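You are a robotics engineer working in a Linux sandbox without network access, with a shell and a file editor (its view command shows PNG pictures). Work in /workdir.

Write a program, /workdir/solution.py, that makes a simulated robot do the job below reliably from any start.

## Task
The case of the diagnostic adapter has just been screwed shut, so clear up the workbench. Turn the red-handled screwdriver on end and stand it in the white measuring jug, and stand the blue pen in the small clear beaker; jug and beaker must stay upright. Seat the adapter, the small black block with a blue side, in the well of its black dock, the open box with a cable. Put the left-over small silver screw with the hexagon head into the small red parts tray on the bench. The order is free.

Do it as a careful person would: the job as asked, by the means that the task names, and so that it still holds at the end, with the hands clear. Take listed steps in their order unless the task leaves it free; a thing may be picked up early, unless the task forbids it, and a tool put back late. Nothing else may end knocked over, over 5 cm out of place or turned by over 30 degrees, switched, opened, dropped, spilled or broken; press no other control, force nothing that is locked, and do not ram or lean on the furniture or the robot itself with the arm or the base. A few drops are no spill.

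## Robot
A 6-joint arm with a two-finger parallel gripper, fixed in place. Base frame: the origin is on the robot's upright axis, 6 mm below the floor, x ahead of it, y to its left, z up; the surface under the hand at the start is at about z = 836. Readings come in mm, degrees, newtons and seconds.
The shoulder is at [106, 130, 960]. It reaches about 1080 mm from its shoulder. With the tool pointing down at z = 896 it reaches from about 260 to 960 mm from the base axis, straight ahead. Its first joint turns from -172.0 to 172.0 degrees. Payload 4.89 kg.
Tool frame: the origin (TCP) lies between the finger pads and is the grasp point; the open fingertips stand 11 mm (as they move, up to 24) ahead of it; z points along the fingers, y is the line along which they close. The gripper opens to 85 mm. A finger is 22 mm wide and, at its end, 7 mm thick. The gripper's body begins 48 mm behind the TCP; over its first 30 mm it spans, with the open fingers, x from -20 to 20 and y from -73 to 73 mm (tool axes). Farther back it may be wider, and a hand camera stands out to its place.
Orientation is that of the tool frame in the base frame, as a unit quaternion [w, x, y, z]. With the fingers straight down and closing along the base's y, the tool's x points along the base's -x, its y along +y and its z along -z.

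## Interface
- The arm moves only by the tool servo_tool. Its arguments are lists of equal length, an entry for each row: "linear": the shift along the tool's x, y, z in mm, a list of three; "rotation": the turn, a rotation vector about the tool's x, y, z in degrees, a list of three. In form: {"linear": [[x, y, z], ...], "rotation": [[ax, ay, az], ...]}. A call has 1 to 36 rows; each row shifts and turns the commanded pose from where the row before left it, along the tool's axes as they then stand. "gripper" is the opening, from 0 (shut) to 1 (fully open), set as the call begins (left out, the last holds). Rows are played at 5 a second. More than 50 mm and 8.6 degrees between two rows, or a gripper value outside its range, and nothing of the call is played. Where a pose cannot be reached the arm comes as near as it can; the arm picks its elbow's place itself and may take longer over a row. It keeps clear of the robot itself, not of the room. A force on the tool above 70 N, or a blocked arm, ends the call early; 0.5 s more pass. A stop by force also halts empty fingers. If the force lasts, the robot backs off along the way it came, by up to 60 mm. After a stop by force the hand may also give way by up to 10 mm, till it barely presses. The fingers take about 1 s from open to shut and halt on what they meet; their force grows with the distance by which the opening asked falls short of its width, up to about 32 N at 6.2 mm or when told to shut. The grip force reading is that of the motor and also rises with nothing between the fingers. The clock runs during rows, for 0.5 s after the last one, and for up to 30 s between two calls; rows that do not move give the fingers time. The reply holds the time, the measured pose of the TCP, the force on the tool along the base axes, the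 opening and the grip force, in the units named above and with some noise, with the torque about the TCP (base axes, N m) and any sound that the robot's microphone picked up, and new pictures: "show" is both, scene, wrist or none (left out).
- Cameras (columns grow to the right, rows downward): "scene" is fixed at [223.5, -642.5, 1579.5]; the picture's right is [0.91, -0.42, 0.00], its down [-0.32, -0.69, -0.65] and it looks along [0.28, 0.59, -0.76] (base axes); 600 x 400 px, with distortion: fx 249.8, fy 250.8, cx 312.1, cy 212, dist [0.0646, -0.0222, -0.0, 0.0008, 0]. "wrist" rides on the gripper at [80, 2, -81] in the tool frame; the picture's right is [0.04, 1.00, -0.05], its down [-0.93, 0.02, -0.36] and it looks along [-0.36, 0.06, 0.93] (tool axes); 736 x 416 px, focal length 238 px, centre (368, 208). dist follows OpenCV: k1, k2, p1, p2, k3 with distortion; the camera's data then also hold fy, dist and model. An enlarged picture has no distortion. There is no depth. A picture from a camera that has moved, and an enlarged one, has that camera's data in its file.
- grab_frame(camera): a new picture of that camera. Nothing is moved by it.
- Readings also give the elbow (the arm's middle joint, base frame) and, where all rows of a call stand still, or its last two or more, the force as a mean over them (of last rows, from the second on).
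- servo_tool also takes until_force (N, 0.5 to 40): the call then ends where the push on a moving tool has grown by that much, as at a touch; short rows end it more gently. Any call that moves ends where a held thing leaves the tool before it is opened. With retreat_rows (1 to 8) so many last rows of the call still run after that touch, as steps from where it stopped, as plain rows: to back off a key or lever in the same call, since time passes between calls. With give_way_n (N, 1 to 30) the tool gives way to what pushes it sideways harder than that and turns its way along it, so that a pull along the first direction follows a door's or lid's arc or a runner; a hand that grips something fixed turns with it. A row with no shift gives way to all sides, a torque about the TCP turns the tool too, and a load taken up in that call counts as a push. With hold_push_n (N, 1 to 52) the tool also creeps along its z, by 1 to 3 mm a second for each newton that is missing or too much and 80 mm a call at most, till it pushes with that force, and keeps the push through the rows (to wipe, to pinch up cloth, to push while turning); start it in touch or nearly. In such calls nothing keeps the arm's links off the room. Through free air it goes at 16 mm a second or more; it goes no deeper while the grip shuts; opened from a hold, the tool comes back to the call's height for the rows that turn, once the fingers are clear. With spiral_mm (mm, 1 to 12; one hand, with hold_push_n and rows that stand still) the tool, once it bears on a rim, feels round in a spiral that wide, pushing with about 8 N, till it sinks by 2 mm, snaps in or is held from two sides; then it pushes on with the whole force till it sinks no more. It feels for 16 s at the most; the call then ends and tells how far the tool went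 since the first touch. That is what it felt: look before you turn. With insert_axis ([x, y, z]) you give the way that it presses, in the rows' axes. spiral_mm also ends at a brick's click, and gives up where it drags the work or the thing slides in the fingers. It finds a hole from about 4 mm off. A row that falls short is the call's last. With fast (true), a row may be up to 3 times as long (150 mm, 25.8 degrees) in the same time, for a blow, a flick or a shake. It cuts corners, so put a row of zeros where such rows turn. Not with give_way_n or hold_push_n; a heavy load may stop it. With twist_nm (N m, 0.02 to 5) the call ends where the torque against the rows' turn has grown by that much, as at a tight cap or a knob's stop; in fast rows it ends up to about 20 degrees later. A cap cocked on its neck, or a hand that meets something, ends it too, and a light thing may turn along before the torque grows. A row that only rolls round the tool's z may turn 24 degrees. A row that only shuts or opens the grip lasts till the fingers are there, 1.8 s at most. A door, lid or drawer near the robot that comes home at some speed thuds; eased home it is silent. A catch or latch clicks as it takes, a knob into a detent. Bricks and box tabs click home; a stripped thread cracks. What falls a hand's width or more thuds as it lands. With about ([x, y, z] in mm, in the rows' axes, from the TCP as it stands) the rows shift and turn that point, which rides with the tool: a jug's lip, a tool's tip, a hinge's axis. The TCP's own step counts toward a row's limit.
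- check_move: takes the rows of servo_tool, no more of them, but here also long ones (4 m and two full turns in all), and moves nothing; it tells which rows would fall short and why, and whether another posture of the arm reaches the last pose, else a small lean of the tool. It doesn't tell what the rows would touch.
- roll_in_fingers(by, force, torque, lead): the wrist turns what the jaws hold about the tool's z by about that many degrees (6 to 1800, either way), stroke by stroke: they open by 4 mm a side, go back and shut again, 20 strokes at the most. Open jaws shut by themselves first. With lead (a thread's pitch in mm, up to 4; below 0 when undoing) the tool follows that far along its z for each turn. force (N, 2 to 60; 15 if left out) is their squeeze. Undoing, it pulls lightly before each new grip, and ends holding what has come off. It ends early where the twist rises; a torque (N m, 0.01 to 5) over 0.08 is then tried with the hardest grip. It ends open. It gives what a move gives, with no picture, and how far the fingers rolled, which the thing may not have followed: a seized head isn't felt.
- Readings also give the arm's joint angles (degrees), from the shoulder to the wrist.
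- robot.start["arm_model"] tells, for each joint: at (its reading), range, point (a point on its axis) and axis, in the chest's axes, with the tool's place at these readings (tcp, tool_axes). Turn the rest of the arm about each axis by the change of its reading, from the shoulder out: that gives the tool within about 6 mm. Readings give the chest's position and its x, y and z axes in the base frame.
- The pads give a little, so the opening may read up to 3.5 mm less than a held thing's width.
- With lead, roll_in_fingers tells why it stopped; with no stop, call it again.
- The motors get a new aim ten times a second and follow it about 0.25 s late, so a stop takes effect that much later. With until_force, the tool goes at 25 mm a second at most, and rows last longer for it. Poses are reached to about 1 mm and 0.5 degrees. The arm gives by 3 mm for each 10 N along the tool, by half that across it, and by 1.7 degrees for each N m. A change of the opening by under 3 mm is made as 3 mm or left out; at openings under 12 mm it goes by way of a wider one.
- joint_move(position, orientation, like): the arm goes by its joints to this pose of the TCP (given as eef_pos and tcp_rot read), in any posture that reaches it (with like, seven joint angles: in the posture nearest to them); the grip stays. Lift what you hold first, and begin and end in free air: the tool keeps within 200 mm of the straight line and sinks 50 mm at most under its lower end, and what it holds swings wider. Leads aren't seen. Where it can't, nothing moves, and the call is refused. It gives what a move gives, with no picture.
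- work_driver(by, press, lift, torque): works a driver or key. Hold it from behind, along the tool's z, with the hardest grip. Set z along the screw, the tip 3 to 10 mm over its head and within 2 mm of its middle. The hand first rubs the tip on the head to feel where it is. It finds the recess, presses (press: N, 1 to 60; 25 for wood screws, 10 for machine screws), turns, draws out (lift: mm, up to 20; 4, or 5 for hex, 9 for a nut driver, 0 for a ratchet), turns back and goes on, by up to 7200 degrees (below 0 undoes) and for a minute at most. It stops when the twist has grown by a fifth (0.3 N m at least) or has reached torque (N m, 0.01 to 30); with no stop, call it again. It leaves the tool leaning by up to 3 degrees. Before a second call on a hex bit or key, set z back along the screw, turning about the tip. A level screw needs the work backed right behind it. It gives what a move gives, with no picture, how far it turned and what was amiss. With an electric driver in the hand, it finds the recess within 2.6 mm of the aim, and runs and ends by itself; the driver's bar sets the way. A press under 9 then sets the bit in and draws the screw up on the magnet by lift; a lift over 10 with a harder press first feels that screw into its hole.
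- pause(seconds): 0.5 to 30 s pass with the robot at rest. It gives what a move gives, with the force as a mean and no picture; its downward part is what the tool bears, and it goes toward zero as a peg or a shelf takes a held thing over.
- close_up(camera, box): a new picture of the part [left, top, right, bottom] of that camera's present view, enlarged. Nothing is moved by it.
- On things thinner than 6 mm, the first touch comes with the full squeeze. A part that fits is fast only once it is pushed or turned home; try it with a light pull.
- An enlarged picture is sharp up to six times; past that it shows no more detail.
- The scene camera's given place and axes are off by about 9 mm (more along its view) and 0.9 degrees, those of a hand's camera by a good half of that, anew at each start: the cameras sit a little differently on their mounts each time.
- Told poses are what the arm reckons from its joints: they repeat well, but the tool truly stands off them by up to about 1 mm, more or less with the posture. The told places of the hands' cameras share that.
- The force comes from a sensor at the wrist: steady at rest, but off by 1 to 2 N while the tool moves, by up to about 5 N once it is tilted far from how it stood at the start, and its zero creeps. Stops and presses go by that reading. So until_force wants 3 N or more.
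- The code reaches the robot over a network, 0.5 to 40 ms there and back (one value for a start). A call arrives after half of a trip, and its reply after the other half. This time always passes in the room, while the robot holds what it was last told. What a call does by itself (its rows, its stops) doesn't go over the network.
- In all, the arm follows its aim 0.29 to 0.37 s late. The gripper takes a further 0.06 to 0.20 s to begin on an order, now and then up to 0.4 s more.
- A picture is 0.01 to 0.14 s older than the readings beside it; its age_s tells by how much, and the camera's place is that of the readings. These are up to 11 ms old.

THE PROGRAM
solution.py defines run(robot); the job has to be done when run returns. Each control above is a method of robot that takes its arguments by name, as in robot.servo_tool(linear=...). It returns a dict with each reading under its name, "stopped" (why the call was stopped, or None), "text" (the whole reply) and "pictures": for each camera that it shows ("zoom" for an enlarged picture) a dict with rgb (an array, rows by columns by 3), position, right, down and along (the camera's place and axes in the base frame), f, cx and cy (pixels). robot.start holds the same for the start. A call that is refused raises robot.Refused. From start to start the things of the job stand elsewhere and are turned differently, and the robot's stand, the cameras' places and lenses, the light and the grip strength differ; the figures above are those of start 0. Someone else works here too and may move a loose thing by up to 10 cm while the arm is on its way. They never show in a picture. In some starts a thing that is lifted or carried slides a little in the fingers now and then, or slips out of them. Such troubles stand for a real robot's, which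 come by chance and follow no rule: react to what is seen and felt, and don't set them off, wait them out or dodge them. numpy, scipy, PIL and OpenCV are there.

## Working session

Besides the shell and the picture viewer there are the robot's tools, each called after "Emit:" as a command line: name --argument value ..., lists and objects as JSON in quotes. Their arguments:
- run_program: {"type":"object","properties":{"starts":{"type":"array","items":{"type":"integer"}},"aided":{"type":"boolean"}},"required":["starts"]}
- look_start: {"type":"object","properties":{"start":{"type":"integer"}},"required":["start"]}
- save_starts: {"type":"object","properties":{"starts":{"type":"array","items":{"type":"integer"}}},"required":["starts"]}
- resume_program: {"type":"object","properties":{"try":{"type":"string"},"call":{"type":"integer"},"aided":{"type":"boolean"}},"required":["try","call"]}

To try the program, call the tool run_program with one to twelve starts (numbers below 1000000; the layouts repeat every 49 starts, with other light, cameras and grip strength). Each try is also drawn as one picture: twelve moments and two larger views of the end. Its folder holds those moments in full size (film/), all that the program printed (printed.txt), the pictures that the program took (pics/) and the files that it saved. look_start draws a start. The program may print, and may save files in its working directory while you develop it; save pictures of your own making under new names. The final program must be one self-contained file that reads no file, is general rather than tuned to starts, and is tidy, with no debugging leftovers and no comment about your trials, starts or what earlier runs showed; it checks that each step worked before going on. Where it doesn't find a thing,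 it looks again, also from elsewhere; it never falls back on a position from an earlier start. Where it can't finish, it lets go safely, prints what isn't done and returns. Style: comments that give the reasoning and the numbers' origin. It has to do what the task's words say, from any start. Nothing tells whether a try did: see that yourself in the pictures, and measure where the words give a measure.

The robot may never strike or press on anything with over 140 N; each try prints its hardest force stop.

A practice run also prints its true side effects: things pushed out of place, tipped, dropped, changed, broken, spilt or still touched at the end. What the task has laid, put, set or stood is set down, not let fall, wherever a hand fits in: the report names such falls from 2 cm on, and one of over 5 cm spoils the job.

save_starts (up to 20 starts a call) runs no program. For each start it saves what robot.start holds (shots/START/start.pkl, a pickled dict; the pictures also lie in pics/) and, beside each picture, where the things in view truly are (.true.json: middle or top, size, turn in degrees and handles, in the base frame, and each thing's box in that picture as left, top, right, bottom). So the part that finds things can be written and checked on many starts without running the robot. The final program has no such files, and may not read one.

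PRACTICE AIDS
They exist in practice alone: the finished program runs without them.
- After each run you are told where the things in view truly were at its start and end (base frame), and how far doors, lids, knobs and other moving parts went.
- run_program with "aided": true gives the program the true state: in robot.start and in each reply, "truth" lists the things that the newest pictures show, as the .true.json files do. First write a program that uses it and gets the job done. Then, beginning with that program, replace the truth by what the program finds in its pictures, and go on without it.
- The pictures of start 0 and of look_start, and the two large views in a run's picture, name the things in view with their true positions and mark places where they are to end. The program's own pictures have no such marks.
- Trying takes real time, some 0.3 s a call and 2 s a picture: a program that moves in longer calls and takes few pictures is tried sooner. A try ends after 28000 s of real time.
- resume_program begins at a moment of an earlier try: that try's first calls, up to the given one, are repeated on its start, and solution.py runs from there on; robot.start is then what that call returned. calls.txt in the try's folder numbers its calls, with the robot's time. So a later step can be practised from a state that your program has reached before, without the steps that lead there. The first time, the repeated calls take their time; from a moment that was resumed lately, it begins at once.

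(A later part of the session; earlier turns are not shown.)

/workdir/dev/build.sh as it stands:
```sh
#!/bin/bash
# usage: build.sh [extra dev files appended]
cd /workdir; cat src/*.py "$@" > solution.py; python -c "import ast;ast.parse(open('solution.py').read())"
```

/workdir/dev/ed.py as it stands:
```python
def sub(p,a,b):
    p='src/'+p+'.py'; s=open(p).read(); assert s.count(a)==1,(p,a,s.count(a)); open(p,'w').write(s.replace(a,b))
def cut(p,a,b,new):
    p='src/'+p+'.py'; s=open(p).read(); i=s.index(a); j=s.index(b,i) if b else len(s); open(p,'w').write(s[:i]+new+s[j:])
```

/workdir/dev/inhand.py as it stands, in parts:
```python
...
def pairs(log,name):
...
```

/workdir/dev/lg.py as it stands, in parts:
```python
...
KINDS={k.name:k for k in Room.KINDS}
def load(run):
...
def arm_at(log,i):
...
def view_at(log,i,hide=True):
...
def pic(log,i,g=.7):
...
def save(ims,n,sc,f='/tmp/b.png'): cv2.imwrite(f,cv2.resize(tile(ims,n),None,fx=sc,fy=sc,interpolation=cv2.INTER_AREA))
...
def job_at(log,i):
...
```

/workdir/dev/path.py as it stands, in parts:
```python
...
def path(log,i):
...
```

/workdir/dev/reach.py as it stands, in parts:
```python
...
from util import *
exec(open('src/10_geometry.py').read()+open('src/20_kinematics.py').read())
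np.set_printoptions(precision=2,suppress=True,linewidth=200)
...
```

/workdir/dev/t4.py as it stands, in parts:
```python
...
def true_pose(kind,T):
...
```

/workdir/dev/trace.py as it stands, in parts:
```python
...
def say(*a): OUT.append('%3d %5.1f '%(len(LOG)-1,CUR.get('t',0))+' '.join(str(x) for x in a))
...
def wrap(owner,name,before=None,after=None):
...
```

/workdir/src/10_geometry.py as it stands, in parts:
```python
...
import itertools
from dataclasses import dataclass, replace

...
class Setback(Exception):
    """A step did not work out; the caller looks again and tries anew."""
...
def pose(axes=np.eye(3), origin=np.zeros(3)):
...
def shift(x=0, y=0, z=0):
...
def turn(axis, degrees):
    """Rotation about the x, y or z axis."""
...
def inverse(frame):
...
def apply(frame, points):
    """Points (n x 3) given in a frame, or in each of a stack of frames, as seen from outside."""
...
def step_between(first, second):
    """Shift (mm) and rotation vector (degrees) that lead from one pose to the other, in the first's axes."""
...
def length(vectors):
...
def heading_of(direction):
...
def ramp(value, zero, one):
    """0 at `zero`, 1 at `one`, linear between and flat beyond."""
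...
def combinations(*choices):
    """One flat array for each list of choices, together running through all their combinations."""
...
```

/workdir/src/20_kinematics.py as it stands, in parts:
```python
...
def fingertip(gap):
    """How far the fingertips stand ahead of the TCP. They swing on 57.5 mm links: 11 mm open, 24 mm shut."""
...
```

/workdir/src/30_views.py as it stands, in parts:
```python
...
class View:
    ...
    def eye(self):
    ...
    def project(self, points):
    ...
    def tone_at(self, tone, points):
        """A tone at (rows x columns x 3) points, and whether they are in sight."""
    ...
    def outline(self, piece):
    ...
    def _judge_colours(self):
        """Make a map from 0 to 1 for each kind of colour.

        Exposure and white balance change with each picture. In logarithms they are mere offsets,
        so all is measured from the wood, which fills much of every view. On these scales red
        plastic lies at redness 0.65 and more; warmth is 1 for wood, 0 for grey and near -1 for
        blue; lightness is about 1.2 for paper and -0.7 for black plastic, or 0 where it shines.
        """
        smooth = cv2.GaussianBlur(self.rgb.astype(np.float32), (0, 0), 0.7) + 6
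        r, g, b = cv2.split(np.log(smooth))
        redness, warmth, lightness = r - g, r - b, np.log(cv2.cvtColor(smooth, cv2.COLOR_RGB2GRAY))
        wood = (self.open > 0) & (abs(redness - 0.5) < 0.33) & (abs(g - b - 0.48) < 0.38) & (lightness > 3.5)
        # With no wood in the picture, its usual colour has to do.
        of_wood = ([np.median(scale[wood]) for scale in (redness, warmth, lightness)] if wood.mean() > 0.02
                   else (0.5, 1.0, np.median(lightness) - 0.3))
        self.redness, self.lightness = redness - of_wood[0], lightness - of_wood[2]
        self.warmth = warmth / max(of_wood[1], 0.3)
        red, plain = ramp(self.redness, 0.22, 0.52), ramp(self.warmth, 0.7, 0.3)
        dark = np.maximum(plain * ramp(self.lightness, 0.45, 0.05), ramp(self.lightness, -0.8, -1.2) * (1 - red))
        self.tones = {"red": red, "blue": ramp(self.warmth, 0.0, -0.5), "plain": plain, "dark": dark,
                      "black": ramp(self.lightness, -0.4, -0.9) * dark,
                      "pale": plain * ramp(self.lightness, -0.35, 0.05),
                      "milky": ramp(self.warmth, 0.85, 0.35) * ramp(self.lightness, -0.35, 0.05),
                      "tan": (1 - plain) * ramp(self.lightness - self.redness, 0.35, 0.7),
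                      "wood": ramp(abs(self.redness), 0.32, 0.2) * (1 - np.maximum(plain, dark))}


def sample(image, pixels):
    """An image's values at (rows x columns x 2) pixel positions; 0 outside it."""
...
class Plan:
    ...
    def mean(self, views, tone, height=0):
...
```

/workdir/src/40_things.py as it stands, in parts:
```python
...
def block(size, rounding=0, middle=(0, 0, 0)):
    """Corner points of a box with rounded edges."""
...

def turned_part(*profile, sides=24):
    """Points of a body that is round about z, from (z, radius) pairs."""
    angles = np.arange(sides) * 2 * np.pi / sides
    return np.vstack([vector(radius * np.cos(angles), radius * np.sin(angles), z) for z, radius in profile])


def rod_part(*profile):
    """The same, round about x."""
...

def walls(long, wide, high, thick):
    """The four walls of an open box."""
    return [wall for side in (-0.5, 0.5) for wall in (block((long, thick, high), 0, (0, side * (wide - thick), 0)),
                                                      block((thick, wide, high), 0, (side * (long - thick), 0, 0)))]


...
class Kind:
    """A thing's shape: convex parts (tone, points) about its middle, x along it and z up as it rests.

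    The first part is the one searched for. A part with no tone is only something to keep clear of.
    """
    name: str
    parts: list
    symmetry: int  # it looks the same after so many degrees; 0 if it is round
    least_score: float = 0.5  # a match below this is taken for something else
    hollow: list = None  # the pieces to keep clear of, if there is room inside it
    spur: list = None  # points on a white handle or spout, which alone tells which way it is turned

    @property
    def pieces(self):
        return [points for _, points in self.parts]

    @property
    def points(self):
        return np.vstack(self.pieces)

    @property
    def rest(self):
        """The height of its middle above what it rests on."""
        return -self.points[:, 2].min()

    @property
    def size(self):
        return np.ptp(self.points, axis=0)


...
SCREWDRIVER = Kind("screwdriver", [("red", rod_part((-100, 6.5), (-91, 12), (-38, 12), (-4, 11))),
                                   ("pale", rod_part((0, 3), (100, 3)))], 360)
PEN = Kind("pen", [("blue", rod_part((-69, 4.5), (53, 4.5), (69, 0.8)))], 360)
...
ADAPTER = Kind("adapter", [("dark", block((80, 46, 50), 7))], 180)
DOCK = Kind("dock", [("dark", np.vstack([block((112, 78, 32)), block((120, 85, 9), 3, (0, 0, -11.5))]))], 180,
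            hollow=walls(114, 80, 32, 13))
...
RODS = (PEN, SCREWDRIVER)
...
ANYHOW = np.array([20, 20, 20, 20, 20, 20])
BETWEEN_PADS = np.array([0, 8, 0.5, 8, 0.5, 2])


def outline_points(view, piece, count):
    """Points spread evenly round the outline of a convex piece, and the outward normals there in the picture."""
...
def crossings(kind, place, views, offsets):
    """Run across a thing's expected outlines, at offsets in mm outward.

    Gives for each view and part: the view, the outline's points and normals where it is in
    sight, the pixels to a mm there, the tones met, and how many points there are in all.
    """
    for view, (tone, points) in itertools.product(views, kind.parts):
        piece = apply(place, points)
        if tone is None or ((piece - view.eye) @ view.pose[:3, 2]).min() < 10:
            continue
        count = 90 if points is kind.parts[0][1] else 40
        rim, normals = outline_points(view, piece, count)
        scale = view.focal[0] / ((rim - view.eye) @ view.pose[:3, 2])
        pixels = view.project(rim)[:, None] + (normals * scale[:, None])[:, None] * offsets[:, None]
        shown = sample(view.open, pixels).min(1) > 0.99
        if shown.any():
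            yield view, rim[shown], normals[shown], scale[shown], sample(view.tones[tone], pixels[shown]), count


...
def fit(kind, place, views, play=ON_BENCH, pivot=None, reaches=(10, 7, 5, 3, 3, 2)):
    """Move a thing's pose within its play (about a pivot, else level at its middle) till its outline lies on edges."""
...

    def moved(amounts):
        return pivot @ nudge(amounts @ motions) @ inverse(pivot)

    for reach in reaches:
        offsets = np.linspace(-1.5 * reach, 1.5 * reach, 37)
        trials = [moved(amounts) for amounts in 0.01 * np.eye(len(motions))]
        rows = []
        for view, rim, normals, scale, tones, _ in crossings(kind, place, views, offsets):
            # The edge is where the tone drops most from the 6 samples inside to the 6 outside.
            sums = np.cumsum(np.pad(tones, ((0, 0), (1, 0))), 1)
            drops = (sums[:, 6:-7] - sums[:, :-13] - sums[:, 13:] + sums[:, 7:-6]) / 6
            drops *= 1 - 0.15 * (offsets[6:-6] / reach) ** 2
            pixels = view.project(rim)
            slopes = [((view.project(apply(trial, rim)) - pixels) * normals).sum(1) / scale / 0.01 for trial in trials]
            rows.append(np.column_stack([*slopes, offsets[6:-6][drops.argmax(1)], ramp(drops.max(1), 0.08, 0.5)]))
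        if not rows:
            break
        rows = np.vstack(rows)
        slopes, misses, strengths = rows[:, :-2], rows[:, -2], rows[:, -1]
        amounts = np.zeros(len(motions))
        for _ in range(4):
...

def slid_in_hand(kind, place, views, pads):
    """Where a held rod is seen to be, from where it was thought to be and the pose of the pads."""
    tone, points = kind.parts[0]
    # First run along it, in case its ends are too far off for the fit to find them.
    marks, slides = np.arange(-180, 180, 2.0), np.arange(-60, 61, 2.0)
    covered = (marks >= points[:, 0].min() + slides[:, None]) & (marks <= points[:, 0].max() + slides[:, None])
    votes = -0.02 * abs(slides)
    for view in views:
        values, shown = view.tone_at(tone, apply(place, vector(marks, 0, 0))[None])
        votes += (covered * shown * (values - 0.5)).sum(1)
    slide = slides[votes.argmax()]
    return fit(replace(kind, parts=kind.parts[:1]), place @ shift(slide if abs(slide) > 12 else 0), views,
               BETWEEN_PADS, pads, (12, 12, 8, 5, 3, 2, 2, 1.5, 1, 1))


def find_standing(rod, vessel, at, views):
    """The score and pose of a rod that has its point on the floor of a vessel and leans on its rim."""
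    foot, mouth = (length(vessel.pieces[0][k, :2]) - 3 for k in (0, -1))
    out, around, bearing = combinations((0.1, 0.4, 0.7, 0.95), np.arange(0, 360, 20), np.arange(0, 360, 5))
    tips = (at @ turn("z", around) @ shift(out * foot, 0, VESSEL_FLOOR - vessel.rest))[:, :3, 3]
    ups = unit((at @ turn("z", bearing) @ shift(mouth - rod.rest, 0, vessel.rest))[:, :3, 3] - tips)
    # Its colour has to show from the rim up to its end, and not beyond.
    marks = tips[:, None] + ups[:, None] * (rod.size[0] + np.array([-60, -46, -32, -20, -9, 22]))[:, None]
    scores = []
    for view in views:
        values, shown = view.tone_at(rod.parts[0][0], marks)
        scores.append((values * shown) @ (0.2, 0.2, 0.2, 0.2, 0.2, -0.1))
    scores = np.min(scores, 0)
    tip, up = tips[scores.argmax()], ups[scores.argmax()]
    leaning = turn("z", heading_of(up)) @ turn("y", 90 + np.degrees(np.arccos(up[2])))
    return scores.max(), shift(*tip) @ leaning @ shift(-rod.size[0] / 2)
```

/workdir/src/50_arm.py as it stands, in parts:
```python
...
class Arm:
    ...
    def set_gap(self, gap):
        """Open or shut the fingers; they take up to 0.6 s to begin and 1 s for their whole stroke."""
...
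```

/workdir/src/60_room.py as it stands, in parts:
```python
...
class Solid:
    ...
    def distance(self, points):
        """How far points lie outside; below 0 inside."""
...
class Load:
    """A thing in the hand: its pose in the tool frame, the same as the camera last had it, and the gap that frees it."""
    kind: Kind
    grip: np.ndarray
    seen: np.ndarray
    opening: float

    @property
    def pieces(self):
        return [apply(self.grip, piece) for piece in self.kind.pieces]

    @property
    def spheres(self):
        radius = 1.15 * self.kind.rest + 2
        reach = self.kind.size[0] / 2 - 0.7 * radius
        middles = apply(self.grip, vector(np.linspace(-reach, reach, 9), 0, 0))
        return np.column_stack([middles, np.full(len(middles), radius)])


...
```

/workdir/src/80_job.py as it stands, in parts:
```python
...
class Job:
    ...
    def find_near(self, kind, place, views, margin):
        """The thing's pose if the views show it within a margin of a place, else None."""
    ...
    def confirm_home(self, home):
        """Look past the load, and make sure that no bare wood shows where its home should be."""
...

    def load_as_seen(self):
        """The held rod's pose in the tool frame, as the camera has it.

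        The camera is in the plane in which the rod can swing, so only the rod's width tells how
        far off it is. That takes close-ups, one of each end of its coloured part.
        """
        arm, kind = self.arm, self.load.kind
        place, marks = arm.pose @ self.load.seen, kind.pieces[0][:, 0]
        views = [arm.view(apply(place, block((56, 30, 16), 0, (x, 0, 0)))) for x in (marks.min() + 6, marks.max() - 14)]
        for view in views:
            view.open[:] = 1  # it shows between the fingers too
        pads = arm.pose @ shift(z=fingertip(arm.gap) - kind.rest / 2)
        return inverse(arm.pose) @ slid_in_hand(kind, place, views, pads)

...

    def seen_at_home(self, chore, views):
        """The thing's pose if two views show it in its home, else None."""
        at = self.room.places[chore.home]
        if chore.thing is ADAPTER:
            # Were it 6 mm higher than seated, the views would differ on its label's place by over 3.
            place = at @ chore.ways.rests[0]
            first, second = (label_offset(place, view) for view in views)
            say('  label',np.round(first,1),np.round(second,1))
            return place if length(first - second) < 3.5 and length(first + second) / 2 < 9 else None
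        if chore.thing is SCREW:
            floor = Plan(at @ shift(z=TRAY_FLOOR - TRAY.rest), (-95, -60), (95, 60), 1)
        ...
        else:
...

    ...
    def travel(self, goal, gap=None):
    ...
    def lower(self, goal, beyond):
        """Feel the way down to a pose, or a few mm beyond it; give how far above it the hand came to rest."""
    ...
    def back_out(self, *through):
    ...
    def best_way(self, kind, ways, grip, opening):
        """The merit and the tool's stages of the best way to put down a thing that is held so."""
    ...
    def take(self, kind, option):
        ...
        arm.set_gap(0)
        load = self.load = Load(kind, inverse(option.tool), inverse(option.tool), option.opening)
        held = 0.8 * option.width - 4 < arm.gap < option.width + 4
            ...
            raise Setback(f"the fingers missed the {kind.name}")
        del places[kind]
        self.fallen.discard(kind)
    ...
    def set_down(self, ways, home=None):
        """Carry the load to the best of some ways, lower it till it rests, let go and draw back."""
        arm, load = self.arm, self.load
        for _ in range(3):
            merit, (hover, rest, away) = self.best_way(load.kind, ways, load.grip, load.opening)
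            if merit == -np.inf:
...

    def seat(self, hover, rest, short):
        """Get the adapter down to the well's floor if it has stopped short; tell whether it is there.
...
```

View /tmp/b.png

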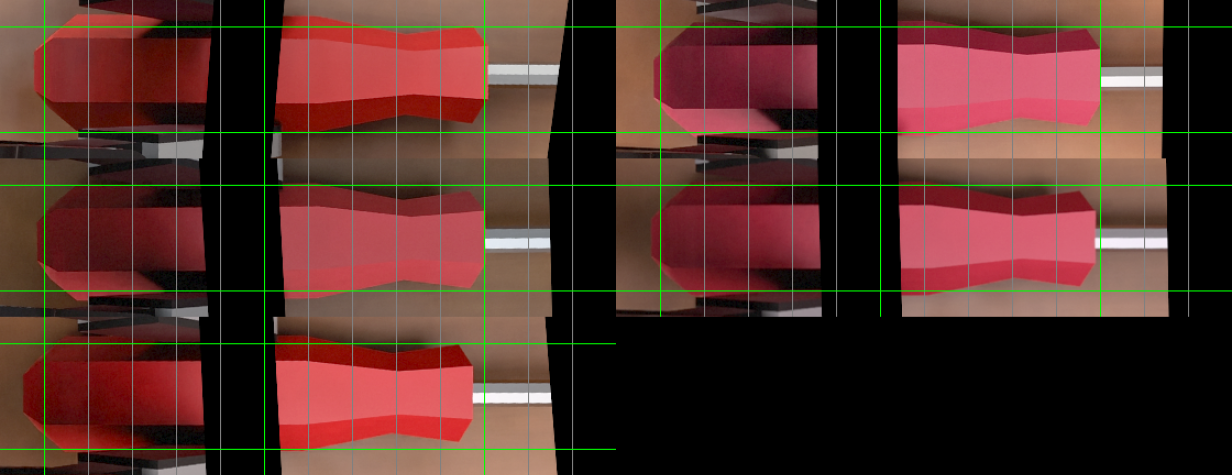

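```bash
cd /workdir && python - <<'E'
import sys; sys.path.insert(0,'dev')
from ed import *
sub('40_things','''    angles = np.arange(sides) * 2 * np.pi / sides
''','''    angles = (np.arange(sides) + phase) * 2 * np.pi / sides
''')
sub('40_things','def turned_part(*profile, sides=24):','def turned_part(*profile, sides=24, phase=0.0):')
sub('40_things','''def walls(''','''def handle_part(*profile):
    """A piece of the screwdriver's eight-sided handle, which rests on a flat."""
    return "red", turned_part(*profile, sides=8, phase=0.5)[:, ::-1]


def walls(''')
sub('40_things','''    spur: list = None''','''    detail: list = None  # finer parts for the first one, as it looks from close by
    spur: list = None''')
sub('40_things','''("pale", rod_part((0, 3), (100, 3)))], 360)''','''("pale", rod_part((0, 3), (100, 3)))], 360,
                   detail=[handle_part((-19, 9.3), (-4, 11.2), (-0.5, 7)), handle_part((-50, 13), (-38, 13), (-19, 9.3)),
                           handle_part((-100, 5.5), (-92, 13), (-85, 13))])''')
sub('40_things','''    return fit(replace(kind, parts=kind.parts[:1]), place @ shift(slide if abs(slide) > 12 else 0), views,
               BETWEEN_PADS, pads, (12, 12, 8, 5, 3, 2, 2, 1.5, 1, 1))''','''    return fit(replace(kind, parts=kind.detail or kind.parts), place @ shift(slide if abs(slide) > 12 else 0), views,
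               BETWEEN_PADS, pads, (12, 12, 8, 5, 3, 2, 2, 1.5, 1, 1))''')
E
dev/build.sh dev/trace.py; cat > dev/inhand2.py <<'E'
import sys; sys.path.insert(0,'dev')
from inhand import *
k=KINDS[sys.argv[1]]
for r in sorted(sum([glob.glob(a) for a in sys.argv[2:]],[])):
    log=load(r); I=pairs(log,k.name)
    if not I: continue
    g=log[I[0]]['belief']['load'][1]; seen=g; o=[]
    for i in I:
        arm=arm_at(log,i); vs=[view_at(log,n,False) for n in(i,i+1)]
        for v in vs: v.open[:]=1
        pads=shift(z=fingertip(arm.gap)-k.rest/2); f=lambda s:inverse(arm.pose)@slid_in_hand(k,arm.pose@s,vs,arm.pose@pads)
        tip=lambda s:apply(inverse(g)@s,[(k.size[0]/2,0,0)])[0,::2]-(k.size[0]/2,0)
        seen=f(seen); alt=[tip(f(pads@turn('y',a)@shift(d)@inverse(pads)@g))[1] for a,d in((14,6),(-14,-6),(10,-10))]
        o.append('%s(%s)'%(tip(seen).round(1),np.round(alt)))
    print(r[5:],*o)
E
python dev/inhand2.py screwdriver 'runs/01[123]*'; python dev/inhand2.py pen 'runs/01[123]*'
```

```text
013_start12 [-2.6 16.4]([22. 14. 16.]) [-2.3 14.6]([14.  8. 21.]) [-1.9 12.3]([21.  6. 13.]) [-1.6 10.2]([18.  3. 12.])
013_start14 [-2.9 16.9]([21. 19. 16.]) [-2.2 14.4]([24.  2. 13.])
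013_start15 [-3.2 17.1]([22. 15. 17.]) [-2.8 16.2]([ 7. -3. 14.])
013_start21 [ -0.8 -30.5]([-25.  11.  13.]) [ -1.5 -34.5]([ 3. -2. 11.])
013_start3 [ -2.4 -11.6]([21. 10. 13.]) [-4.2  7.5]([13.  6. 11.])
013_start12 [-1.3  0.2]([0. 0. 1.]) [-2.2 -0. ]([-1.  0. -0.])
013_start14 [ 0.1 -0. ]([  0. -11.   0.]) [ 0.4 -0.7]([ -0. -41.  -0.])
013_start15 [ 1.3 -0.6]([14. -7. 11.]) [-0.1  1.9]([15. -7. 12.])
013_start21 [-1.4  2.7]([25. -4. 13.]) [-2.7  2.3]([26. -4. 11.])
013_start3 [-1.6  5.7]([26. -1. 15.]) [-3.5  8.5]([26. -1. 14.])
```

```bash
cd /workdir && python - <<'E'
import sys; sys.path.insert(0,'dev')
from ed import *
sub('40_things','''    angles = (np.arange(sides) + phase) * 2 * np.pi / sides
''','''    angles = np.arange(sides) * 2 * np.pi / sides
''')
sub('40_things','def turned_part(*profile, sides=24, phase=0.0):','def turned_part(*profile, sides=24):')
cut('40_things','def handle_part','def walls(','')
sub('40_things','''    detail: list = None  # finer parts for the first one, as it looks from close by
''','')
cut('40_things',''',
                   detail=[handle_part''','''
PEN = ''',')')
sub('40_things','''BETWEEN_PADS = np.array([0, 8, 0.5, 8, 0.5, 2])
''','')
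sub('10_geometry','import dataclass, replace','import dataclass')
cut('40_things','def slid_in_hand','def find_standing','''def slid_in_hand(rod, grip, pads, before, after):
    """A held rod's new pose, from its old one and close-ups of its coloured part's front end; all in the tool frame.

    Between the pads it can only swing and slide. The camera is in the plane in which it does
    so, and tells the two apart by how wide the rod looks.
    """
    tone, points = rod.parts[0]
    end, half = points[:, 0].max(), rod.rest + 3
    marks = np.random.default_rng(0).uniform((end - 36, -half, 0), (end + 10, half, 0), (1500, 3))
    shape = before.tone_at(tone, apply(grip, marks)[None])[0][0] - 0.5
    swing, slide = combinations(np.arange(-25, 26), np.arange(-18, 19))
    grips = pads @ turn("y", swing) @ inverse(pads) @ grip @ shift(slide)
    scores = after.tone_at(tone, apply(grips, marks))[0] @ shape
    # In a near tie, as against a background of its own colour, it is taken to have stayed.
    return grips[np.argmax(scores - 0.7 * np.hypot(swing, slide))]


''')
sub('60_room','''its pose in the tool frame, the same as the camera last had it, and the gap that frees it."""
    kind: Kind
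    grip: np.ndarray
    seen: np.ndarray
    opening: float
''','''its pose in the tool frame, the gap that frees it, and a close-up of it in that pose."""
    kind: Kind
    grip: np.ndarray
    opening: float
    look: View = None
''')
sub('60_room','''    @property
    def spheres(self):''','''    @property
    def front(self):
        """The frame at the front end of its first part."""
        return self.grip @ shift(self.kind.pieces[0][:, 0].max())

    @property
    def spheres(self):''')
cut('80_job','    def load_as_seen','    def seen_at_home','''    def look_at_load(self):
        """A close-up of the held rod, as a view in the tool frame."""
        view = self.arm.view(apply(self.arm.pose @ self.load.front, block((70, 30, 16), 0, (-13, 0, 0))))
        view.pose = self.arm.camera
        return view

    def load_has_slid(self):
        """Whether the held rod has moved in the hand since the last look; if so, allow for it."""
        load, look = self.load, self.look_at_load()
        pads = shift(z=fingertip(self.arm.gap) - load.kind.rest / 2)
        now = Load(load.kind, slid_in_hand(load.kind, load.grip, pads, load.look, look), load.opening, look)
        # With the background, its edges seem to move by a pixel, which makes up to 4 mm of distance.
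        if length((now.front - load.front)[:3, 3]) > 6:
            self.load = now
        return self.load is now

''')
cut('80_job','        load = self.load = Load(kind','        del places[kind]','''        if not 0.8 * option.width - 4 < arm.gap < option.width + 4:
            arm.set_gap(option.opening)
            raise Setback(f"the fingers missed the {kind.name}")
        self.load = Load(kind, inverse(option.tool), option.opening)
        if kind in RODS:
            self.load.look = self.look_at_load()
''')
cut('80_job','        arm, load = self.arm, self.load\n        for _ in range(3):\n            merit','    def seat(','''        arm, kind, opening = self.arm, self.load.kind, self.load.opening
        for _ in range(3):
            merit, (hover, rest, away) = self.best_way(kind, ways, self.load.grip, opening)
            if merit == -np.inf:
                raise Setback(f"the {kind.name} cannot be put down there as it is held")
            self.travel(hover)
            if not (kind in RODS and self.load_has_slid()):
                break
        else:
            raise Setback(f"the {kind.name} keeps sliding in the fingers")
        if home:
            self.confirm_home(home)
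        # Pressed on its point a rod would turn in the fingers, so it stops at the floor; the rest is felt down.
        short = self.lower(rest, 0 if ways.upended else 8)
        if home:
            self.confirm_home(home)
            if not (self.seat(hover, rest, short) if home is DOCK else short < 14):
                raise Setback(f"the {kind.name} did not go into the {home.name}")
        self.room.places[kind], self.load = arm.pose @ self.load.grip, None
        arm.set_gap(opening)
        self.way_out = away
        self.back_out(*[arm.pose @ shift(z=-30)] * ways.upended)

''')
E
cat >> dev/trace.py <<'E'
wrap(globals(),'slid_in_hand',None,lambda r,k,g,*a:say('  slid',np.round(np.ravel(step_between(g,r))[[0,2,4]],1)))
E
dev/build.sh dev/trace.py; cat > dev/inhand2.py <<'E'
import sys; sys.path.insert(0,'dev')
from inhand import *
k=KINDS[sys.argv[1]]
for r in sorted(sum([glob.glob(a) for a in sys.argv[2:]],[])):
    log=load(r); I=pairs(log,k.name)
    if not I: continue
    g=log[I[0]]['belief']['load'][1]; o=[]; arm=arm_at(log,I[0]); pads=shift(z=fingertip(arm.gap)-k.rest/2)
    def V(n,M=np.eye(4)):
        v=view_at(log,n+1,False); v.pose=M@arm.camera; return v
    for i in I[1:]:
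        t=time.time(); n=slid_in_hand(k,g,pads,V(I[0]),V(i)); o.append(np.ravel(step_between(g,n))[[0,2,4]].round(1))
        for a,d in((14,6),(-14,-6),(8,-5)):
            M=pads@turn('y',a)@inverse(pads)@g@shift(d)@inverse(g); n=slid_in_hand(k,g,pads,V(I[0]),V(i,M)); o.append(np.ravel(step_between(M@g,n))[4].round(1))
    print(r[5:],*o,'%.1f'%((time.time()-t)/4))
E
python dev/inhand2.py screwdriver 'runs/01[123]*'; python dev/inhand2.py pen 'runs/01[123]*'; python dev/inhand.py pen runs/013_start12 runs/013_start21 runs/013_start3
```

```text
013_start12 [-0. -1.  1.] 2.0 1.0 3.0 [-0. -1.  1.] 1.0 -2.0 1.0 [-0. -1.  1.] 1.0 -2.0 1.0 0.2
013_start14 [-0. -1.  1.] 3.0 1.0 6.0 0.2
013_start15 [ 0.8 -3.   3. ] 4.0 0.0 5.0 0.2
013_start21 [ 0.8 -3.   3. ] 3.0 3.0 3.0 0.2
013_start3 [0. 0. 0.] 4.0 0.0 5.0 0.2
013_start12 [ 6.  -0.7  1. ] 1.0 2.0 1.0 0.2
013_start14 [0. 0. 0.] 1.0 1.0 1.0 0.2
013_start15 [-1.9  1.1 -2. ] -3.0 -4.0 -2.0 0.2
013_start21 [ 1.7 -2.4  4. ] 4.0 4.0 6.0 0.2
013_start3 [0. 0. 0.] 1.0 -1.0 3.0 0.2
```

View /tmp/b.png

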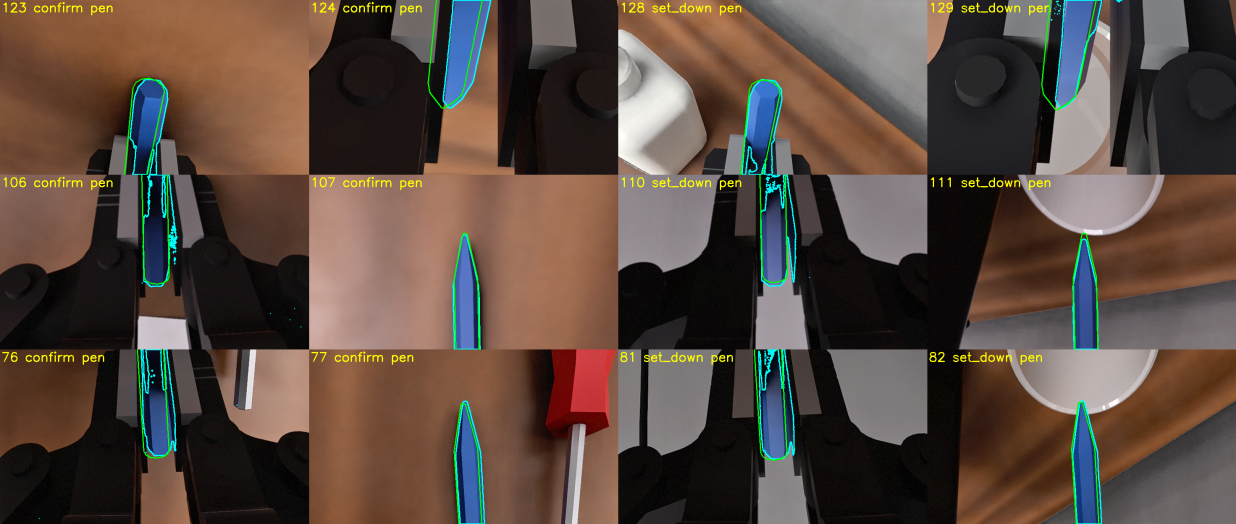

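```bash
cd /workdir && python - <<'E'
import sys; sys.path.insert(0,'dev')
from ed import *
cut('40_things','def slid_in_hand','def find_standing','''def slid_in_hand(rod, end, pads, before, after):
    """How a held rod has moved between two close-ups of one end of its coloured part; all in the tool frame.

    Between the pads it can only swing and slide. The camera is in the plane in which it does
    so, and tells the two apart by how wide the rod looks.
    """
    tone, half = rod.parts[0][0], rod.rest + 3
    marks = np.random.default_rng(0).uniform((-36, -half, 0), (10, half, 0), (1500, 3))
    shape = before.tone_at(tone, apply(end, marks)[None])[0][0] - 0.5
    swing, slide = combinations(np.arange(-25, 26), np.arange(-18, 19))
    ends = pads @ turn("y", swing) @ inverse(pads) @ end @ shift(slide)
    scores = after.tone_at(tone, apply(ends, marks))[0] @ shape
    # In a near tie, as against a background of its own colour, it is taken to have stayed.
    return ends[np.argmax(scores - 0.7 * np.hypot(swing, slide))] @ inverse(end)


''')
cut('60_room','''    def front(self):''','''    @property
    def spheres''','''    def end(self):
        """The frame at that end of its first part which is on the camera's side, x pointing outward."""
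        facing = turn("z", 0 if self.grip[0, 0] > 0 else 180)
        return self.grip @ facing @ shift(apply(facing, self.kind.pieces[0])[:, 0].max())

''')
cut('80_job','    def look_at_load','    def seen_at_home','''    def look_at_load(self):
        """A close-up of the held rod, as a view in the tool frame."""
        view = self.arm.view(apply(self.arm.pose @ self.load.end, block((70, 30, 16), 0, (-13, 0, 0))))
        view.pose = self.arm.camera
        return view

    def load_has_slid(self):
        """Whether the held rod has moved in the hand since the last look; if so, allow for it."""
        load, look = self.load, self.look_at_load()
        pads = shift(z=fingertip(self.arm.gap) - load.kind.rest / 2)
        motion = slid_in_hand(load.kind, load.end, pads, load.look, look)
        # With the background its edges seem to move by a pixel, which makes up to 5 mm of distance.
        if length((motion @ load.end - load.end)[:3, 3]) < 7:
            return False
        load.grip, load.look = motion @ load.grip, look
        return True

''')
E
sed -i "s/^wrap(globals(),'slid_in_hand'.*/wrap(globals(),'slid_in_hand',None,lambda r,k,g,*a:say('  slid',np.round(np.ravel(step_between(g,r@g))[[0,2,4]],1)))/" dev/trace.py
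dev/build.sh dev/trace.py; grep -B12 -A12 -m1 'swept' runs/013_start12/trace.txt | cut -c1-150; grep -h 'gap 0 ->' runs/01[0-3]*/trace.txt | awk '{print $NF}' | sort -n | tr '\n' ' '
```

```text
 26  51.8   feel [-0.1 -0.4  0.1] F [0.5, 1.5, -1.4]
 28  52.9   find adapter 1.01 (0.9,2.0|-9)
 29  55.7   gap 0 -> 83.5
 30  57.3    INHAND off [-0.8  4.1 -0.2 -0.4] gap 83.5
 30  57.3 SET_DOWN ADAPTER
 30  57.3   route 1 [-25  56  59 163 101  10] room 33 0.0s
 32  60.0   home dock 37280 0.00
 33  62.5   feel [ 0.2 -0.  30.4] F [0.8, 1.4, -1.6]
 34  62.5   home dock 27513 0.00
 37  68.9   feel [-0.   0.2  8.6] F [0.2, 1.2, -2.0]
 39  73.4   feel [-1.  -0.4  0.6] F [0.7, 1.6, -3.9]
 40  74.5   feel [-0.7 -0.4 29.6] F [0.9, 1.1, -1.7]
 40  74.5   swept [-20.  52.   0.] short 21.6
 43  80.5   feel [-0.1 -0.6  8.4] F [1.1, 1.3, -1.5]
 45  85.1   feel [ 0.8 -0.1  0.2] F [0.9, 1.2, -3.4]
 46  86.2   feel [ 0.5  0.2 29.2] F [1.2, 1.5, -1.0]
 46  86.2   swept [-55.   8.   0.] short 21.2
 48  90.4    MOVED dock lead [1144.0, -273.0, 1075.0] -> [1140.0, -277.0, 1075.0] None None
 49  92.4    MOVED dock lead [1140.0, -277.0, 1075.0] -> [1136.0, -278.0, 1075.0] None None
 49  92.4   feel [-0.5  0.4  7.7] F [0.5, 1.2, -0.5]
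 51  97.0    MOVED dock lead [1137.0, -277.0, 1075.0] -> [1145.0, -272.0, 1074.0] None None
 51  97.0   feel [ 0.1 -1.1  0. ] F [1.3, 1.4, -3.6]
 52  98.1   feel [-0.4 -0.6 29.6] F [0.9, 1.1, -2.1]
 52  98.1   swept [55. -8.  0.] short 21.6
 54 102.2    MOVED dock lead [1145.0, -272.0, 1074.0] -> [1140.0, -276.0, 1074.0] None None
8.8 8.8 8.8 8.8 8.8 8.8 8.8 8.8 8.8 8.8 8.8 8.9 8.9 8.9 9.2 9.2 12.2 12.3 12.4 12.4 12.4 12.4 12.5 12.5 12.5 12.5 12.5 12.9 23.9 24.0 24.0 24.0 24.0 24.0 24.0 24.0 24.1 24.1 24.1 45.9 46.0 46.0 46.0 46.0 46.0 46.0 46.0 46.0 46.0 46.0 46.1 46.1 46.1 46.1 46.1 46.4 46.4 46.4 46.4 46.4 46.4 46.4 46.5 46.5 46.5 46.5 46.8 46.8 46.8 46.8 47.2 47.2 47.2 79.9 80.0 80.1 80.5 83.5 
```

```bash
cd /workdir && grep -B16 -m1 'gap 0 -> 83.5' runs/013_start12/trace.txt | cut -c1-150; python - <<'E'
import sys; sys.path.insert(0,'dev')
from lg import *
log=load('runs/013_start12')
for i in range(20,34):
    t=log[i]['T']['diagnostic adapter']; b=log[i]['belief']['places'].get('adapter')
    print(i,log[i]['call'],t['centre'],t['yaw'],t.get('tilt'),log[i]['R']['finger_gap'],b is not None and (b[:3,3].round(1),heading_of(b[:3,0]).round(1)))
save([pic(log,i) for i in range(20,35) if log[i]['pictures']],3,.55)
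E
```

```text
 17  24.8   find dock 0.84 (-1.3,0.2|1)
 17  24.8   find adapter 0.77 (1.1,-0.0|-2)
 17  24.8   find stamp 0.60 @833,-531
 17  24.8   find screwdriver 0.96 (-3.1,1.1|-1)
 17  24.8   find pen 0.97 (3.1,1.3|-0)
 17  24.8   find screw 0.89 (-2.0,1.0|-0)
 17  24.8   route 1 [-32  49  39 109  80  18] room 140 0.0s
 19  37.3   find dock 0.98 (0.3,-0.5|0)
 19  37.3   route 1 [-42  55  32 109  80 138] room 83 0.0s
 21  42.0   find adapter 0.92 (0.7,-4.9|7)
 21  42.0   grasp w 80 x -0 tilt 48 0.0s
 21  42.0 TAKE ADAPTER
 21  42.0   route 1 [-34  74  26 146 100  10] room 35 0.0s
 23  46.9   find adapter 1.02 (1.1,0.1|-1)
 26  51.8   feel [-0.1 -0.4  0.1] F [0.5, 1.5, -1.4]
 28  52.9   find adapter 1.01 (0.9,2.0|-9)
 29  55.7   gap 0 -> 83.5
20 servo_tool [968.0, -512.0, 855.0] 35.0 0 4.3 (array([ 968.9, -511.4,  854.2]), np.float64(33.2))
21 close_up [968.0, -512.0, 855.0] 35.0 0 4.3 (array([ 968.9, -511.4,  854.2]), np.float64(33.2))
22 servo_tool [968.0, -512.0, 855.0] 35.0 0 85.2 (array([ 971.4, -515.6,  854.2]), np.float64(41.5))
23 close_up [968.0, -512.0, 855.0] 35.0 0 85.2 (array([ 971.4, -515.6,  854.2]), np.float64(41.5))
24 servo_tool [968.0, -512.0, 855.0] 35.0 0 85.2 (array([ 971.4, -515.6,  854.2]), np.float64(41.5))
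25 servo_tool [968.0, -512.0, 855.0] 35.0 0 85.2 (array([ 971.4, -515.6,  854.2]), np.float64(41.5))
26 servo_tool [968.0, -512.0, 855.0] 35.0 0 85.2 (array([ 971.4, -515.6,  854.2]), np.float64(41.5))
27 servo_tool [968.0, -512.0, 855.0] 35.0 0 85.2 (array([ 971.4, -515.6,  854.2]), np.float64(41.5))
28 close_up [968.0, -512.0, 855.0] 35.0 0 85.2 (array([ 971.4, -515.6,  854.2]), np.float64(41.5))
29 servo_tool [968.0, -513.0, 855.0] 35.0 0 83.5 (array([ 971.4, -515.6,  854.2]), np.float64(41.5))
30 servo_tool [968.0, -513.0, 898.0] 35.0 0 83.5 False
31 servo_tool [964.0, -316.0, 920.0] 45.0 0 83.5 False
32 grab_frame [964.0, -316.0, 920.0] 45.0 0 83.5 False
33 servo_tool [963.0, -317.0, 887.0] 45.0 1 83.5 False
```

View /tmp/b.png

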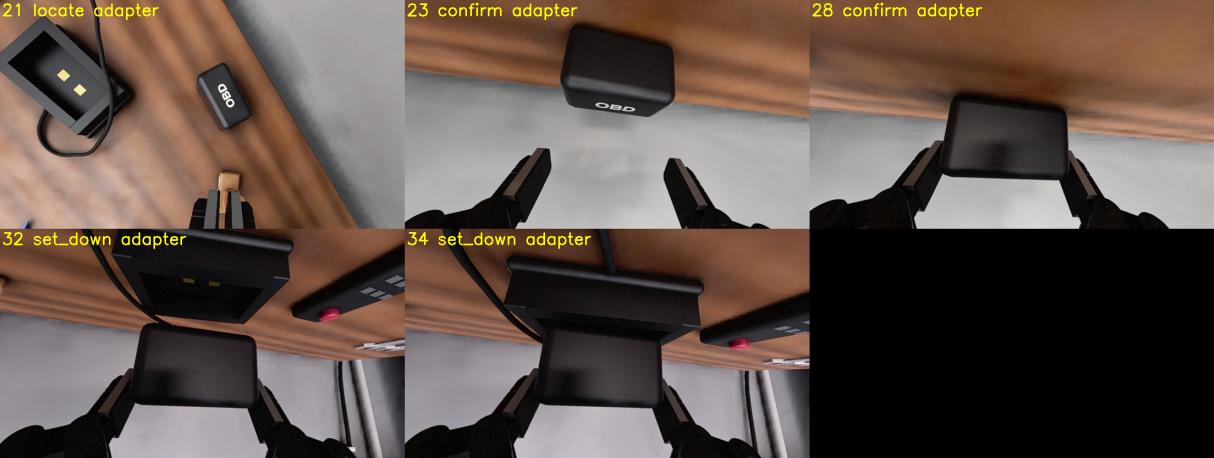

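```bash
cd /workdir && cat > dev/loc.py <<'E'
import sys; sys.path.insert(0,'dev')
from lg import *
def cases(names,pats=('runs/009*','runs/01[0-3]*','runs/01[6-9]*','runs/02*')):
    out=[]
    for r in sorted(sum([glob.glob(a) for a in pats],[])):
        try: log=load(r)
        except Exception: continue
        for i,e in enumerate(log):
            if e['call']=='close_up' and e['stage'] in['locate '+n for n in names]:
                k=KINDS[e['stage'][7:]]; P=true_pose(k,e['T']); g=e['belief']['places'].get(k.name)
                if P is not None and g is not None and length((P-g)[:3,3])<110: out.append((r,i,k.name,P,g,[log[0]|{'belief':e['belief']},e]))
    return out
if __name__=='__main__':
    if len(sys.argv)>1: pickle.dump(cases(['adapter','dock']),open('/tmp/loc.pkl','wb'))
    C=pickle.load(open('/tmp/loc.pkl','rb')); ims=[]; E={}
    for r,i,k,P,g,log in C:
        k=KINDS[k]; j=job_at(log,1); v=view_at(log,1); s=j.find_near(k,g,[v],125)
        if s is None: print(r,i,'none'); continue
        m,w=step_between(P,s); a=(w[2]+90)%180-90; E.setdefault(k.name,[]).append((*m[:2],a))
        if max(abs(m[:2]).max(),abs(a))>2:
            print(r,i,k.name,m.round(1),a.round(1)); t=cv2.cvtColor((v.tones['dark']*255).astype(np.uint8),cv2.COLOR_GRAY2BGR); im=pic(log,1)
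            cv2.polylines(t,[v.outline(apply(P,k.pieces[0]))],True,(0,255,0),1); cv2.polylines(t,[v.outline(apply(s,k.pieces[0]))],True,(0,0,255),1)
            c=v.project(P[:3,3]).astype(int); ims.append(np.vstack([cv2.copyMakeBorder(x,120,120,120,120,0)[c[1]:c[1]+240,c[0]:c[0]+240] for x in(im,t)]))
    for k,e in E.items(): print(k,len(e),np.sqrt(np.mean(np.square(e),0)).round(2),np.abs(e).max(0).round(1))
    if ims: save(ims[:10],5,1)
E
python dev/loc.py 1
```

```text
runs/013_start12 21 adapter [ 0.7 -4.9 -0.8] 6.5
runs/013_start14 27 adapter [-0.4 -1.5  0.2] 2.1
runs/013_start21 36 adapter [-2.8  4.2  1.8] -0.5
runs/013_start21 51 adapter [-1.2  5.   1.8] -0.1
dock 57 [0.6  0.94 0.35] [1.4 1.6 1.1]
adapter 54 [0.86 1.36 1.04] [2.8 5.  6.5]
```

View /tmp/b.png

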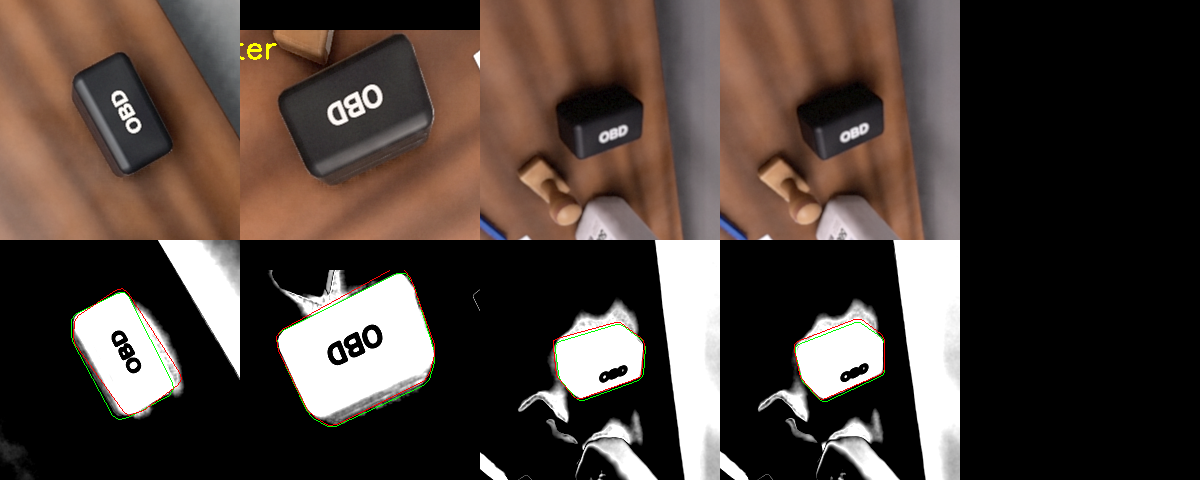

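```bash
cd /workdir && sed -i "s/pickle.dump(cases(\['adapter','dock'\])/pickle.dump(cases(['adapter','dock','pen','screwdriver','jug','beaker','tray'])/; s/if max(abs(m\[:2\]).max(),abs(a))>2:/if max(abs(m[:2]).max(),abs(a))>(2 if k in(ADAPTER,DOCK) else 3.5):/; s/a=(w\[2\]+90)%180-90;/a=((w[2]+90)%180-90)*(k.symmetry>0);/" dev/loc.py && python dev/loc.py 1; python - <<'E'
import sys; sys.path.insert(0,'dev')
from ed import *
sub('40_things','''    sight, the pixels to a mm there, the tones met, and how many points there are in all.''','''    sight, the pixels to a mm there, the colours and tones met, and how many points there are in all.''')
sub('40_things','''            yield view, rim[shown], normals[shown], scale[shown], sample(view.tones[tone], pixels[shown]), count''','''            colours, tones = (sample(image, pixels[shown]) for image in (view.smooth, view.tones[tone]))
            yield view, rim[shown], normals[shown], scale[shown], colours, tones, count''')
sub('40_things','for view, rim, normals, scale, tones, _ in crossings','for view, rim, normals, scale, colours, tones, _ in crossings')
sub('40_things','''            drops *= 1 - 0.15 * (offsets[6:-6] / reach) ** 2
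''','''            # A shadow or a sheen has an edge as well, but a soft one.
            jumps = length(colours[:, 7:-5] - colours[:, 5:-7])
            drops *= ramp(jumps, 0, 0.8 * np.median(jumps.max(1)) + 1e-3) * (1 - 0.15 * (offsets[6:-6] / reach) ** 2)
''')
sub('30_views','''        smooth = cv2.GaussianBlur''','''        smooth = self.smooth = cv2.GaussianBlur''')
E
dev/build.sh dev/trace.py; echo; python dev/loc.py
```

```text
runs/009_start2 64 beaker [ 3.5 -1.1  1. ] 0.0
runs/009_start3 67 beaker [-0.9 -3.7  0. ] 0.0
runs/009_start4 102 none
runs/009_start4 109 none
runs/009_start5 124 jug [ 3.9 -0.2 -0.8] 0.0
runs/009_start6 107 jug [-0.9  4.  -1.2] -0.0
runs/013_start12 21 adapter [ 0.7 -4.9 -0.8] 6.5
runs/013_start14 27 adapter [-0.4 -1.5  0.2] 2.1
runs/013_start21 36 adapter [-2.8  4.2  1.8] -0.5
runs/013_start21 51 adapter [-1.2  5.   1.8] -0.1
runs/013_start3 66 beaker [-0.9 -3.8 -0.5] -0.0
dock 57 [0.6  0.94 0.35] [1.4 1.6 1.1]
adapter 54 [0.86 1.36 1.04] [2.8 5.  6.5]
tray 28 [0.99 1.29 0.37] [2.6 2.4 0.6]
beaker 29 [1.74 1.99 0.  ] [3.5 3.8 0. ]
pen 23 [0.98 0.58 0.33] [2.3 1.6 0.6]
jug 24 [1.65 1.65 0.  ] [3.9 4.  0. ]
screwdriver 17 [1.23 0.84 0.36] [2.2 2.3 0.6]

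runs/009_start2 64 beaker [ 3.5 -1.2  1. ] 0.0
runs/009_start4 102 none
runs/009_start4 109 none
runs/009_start5 124 jug [ 3.6  0.3 -0.8] -0.0
runs/009_start6 84 pen [-11.1   0.6  -1.2] -0.7
runs/009_start6 107 jug [-0.9  3.7 -1.3] -0.0
runs/013_start12 21 adapter [ 0.6 -4.  -0.8] 6.0
runs/013_start14 27 adapter [-0.4 -1.3  0.2] 2.7
runs/013_start21 36 adapter [-2.7  4.2  1.8] -0.4
runs/013_start21 51 adapter [-1.2  5.   1.7] -0.1
runs/013_start21 123 jug [4.1 0.2 1.3] 0.0
runs/013_start3 66 beaker [-0.8 -3.7 -0.5] 0.0
dock 57 [0.6  0.83 0.33] [1.3 1.6 1. ]
adapter 54 [0.89 1.23 1.02] [2.7 5.  6. ]
tray 28 [0.97 1.3  0.39] [2.6 2.6 0.7]
beaker 29 [1.49 1.87 0.  ] [3.5 3.7 0. ]
pen 23 [2.5  0.57 0.33] [11.1  1.6  0.7]
jug 24 [1.72 1.68 0.  ] [4.1 3.7 0. ]
screwdriver 17 [1.22 0.99 0.52] [2.5 2.8 1. ]
```

```bash
cd /workdir && python - <<'E'
import sys; sys.path.insert(0,'dev')
from lg import *
np.set_printoptions(linewidth=200,suppress=True)
C=pickle.load(open('/tmp/loc.pkl','rb'))
for r,i,k,P,g,log in C:
    if (r[5:],i) in(('013_start12',21),('013_start21',51)):
        v=view_at(log,1); pc=apply(P,ADAPTER.pieces[0]); rim,n=outline_points(v,pc,8); sc=v.focal[0]/((rim-v.eye)@v.pose[:3,2])
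        px=v.project(rim)[:,None]+(n*sc[:,None])[:,None]*np.arange(-8,11,2)[:,None]
        for a,b in zip(sample(v.lightness,px),sample(v.warmth,px)): print(a.round(1),b.round(1))
        print()
E
```

```text
[-1.1 -1.3 -1.7 -1.6 -0.8 -0.7 -0.7 -0.6 -0.4 -0.4] [-0.1 -0.1 -0.1  0.6  1.1  1.3  1.3  1.2  1.2  1.2]
[-0.2 -0.8 -1.3 -0.7 -0.7 -0.6 -0.5 -0.3 -0.3 -0.3] [-0.  -0.   0.1  0.5  1.   1.1  1.   1.   1.   1. ]
[-1.  -0.9 -0.9 -0.9 -0.5 -0.4 -0.3 -0.3 -0.2 -0.2] [0.2 0.5 0.5 0.7 0.9 0.9 0.9 1.  0.9 0.9]
[-0.9 -0.9 -0.9 -0.9 -0.5 -0.4 -0.3 -0.3 -0.3 -0.3] [0.1 0.5 0.6 0.7 1.  1.3 1.3 1.3 1.3 1.3]
[ 0.  -0.2 -0.6 -1.  -0.3 -0.2 -0.1 -0.   0.   0.1] [-0.1 -0.1 -0.   0.3  0.9  1.2  1.2  1.2  1.2  1.2]
[-1.  -1.  -1.2 -1.5 -0.9 -0.2 -0.2 -0.1 -0.1 -0.1] [-0.1 -0.1 -0.1 -0.   0.9  1.2  1.2  1.2  1.2  1.2]
[-1.  -1.  -1.4 -1.8 -1.4 -1.2 -1.1 -1.  -0.9 -0.8] [-0.1 -0.1 -0.1 -0.1  0.6  1.3  1.4  1.2  1.2  1.2]
[-1.2 -1.3 -1.5 -2.  -1.5 -1.8 -1.6 -1.4 -1.1 -1. ] [-0.1 -0.1 -0.2 -0.1  0.2  1.2  1.3  1.5  1.6  1.5]

[-1.1 -1.2 -1.2 -0.9 -0.5 -0.5 -0.5 -0.4 -0.4 -0.3] [0.  0.  0.1 0.7 1.3 1.6 1.6 1.5 1.5 1.4]
[-1.2 -1.2 -1.2 -0.9 -0.5 -0.4 -0.4 -0.4 -0.4 -0.4] [-0.  -0.1  0.1  0.7  1.2  1.4  1.5  1.5  1.5  1.5]
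[-1.3 -1.6 -1.6 -1.3 -0.8 -0.7 -0.8 -0.8 -0.9 -1. ] [0.1 0.3 0.7 1.1 1.3 1.5 1.6 1.5 1.5 1.5]
[-1.9 -1.9 -1.9 -1.6 -1.  -0.8 -0.9 -0.8 -0.8 -0.7] [0.9 0.9 1.  1.5 1.4 1.4 1.4 1.4 1.3 1.3]
[-2.6 -2.6 -2.6 -2.5 -2.1 -1.7 -1.4 -1.  -0.8 -0.6] [0.3 0.2 0.3 0.7 1.2 1.7 1.8 1.6 1.5 1.4]
[-2.5 -2.6 -2.6 -2.4 -2.2 -2.1 -1.9 -1.5 -1.3 -1.1] [0.2 0.2 0.3 0.4 0.8 1.1 1.6 1.7 1.7 1.7]
[-2.5 -2.5 -2.5 -2.4 -1.9 -1.7 -1.5 -1.4 -1.2 -1. ] [0.3 0.3 0.2 0.7 1.2 1.6 1.8 1.9 1.9 1.8]
[-1.3 -1.4 -1.4 -1.2 -0.4 -0.2 -0.1 -0.1 -0.1 -0.2] [-0.1 -0.1  0.   0.6  1.1  1.6  1.7  1.8  1.7  1.7]
```

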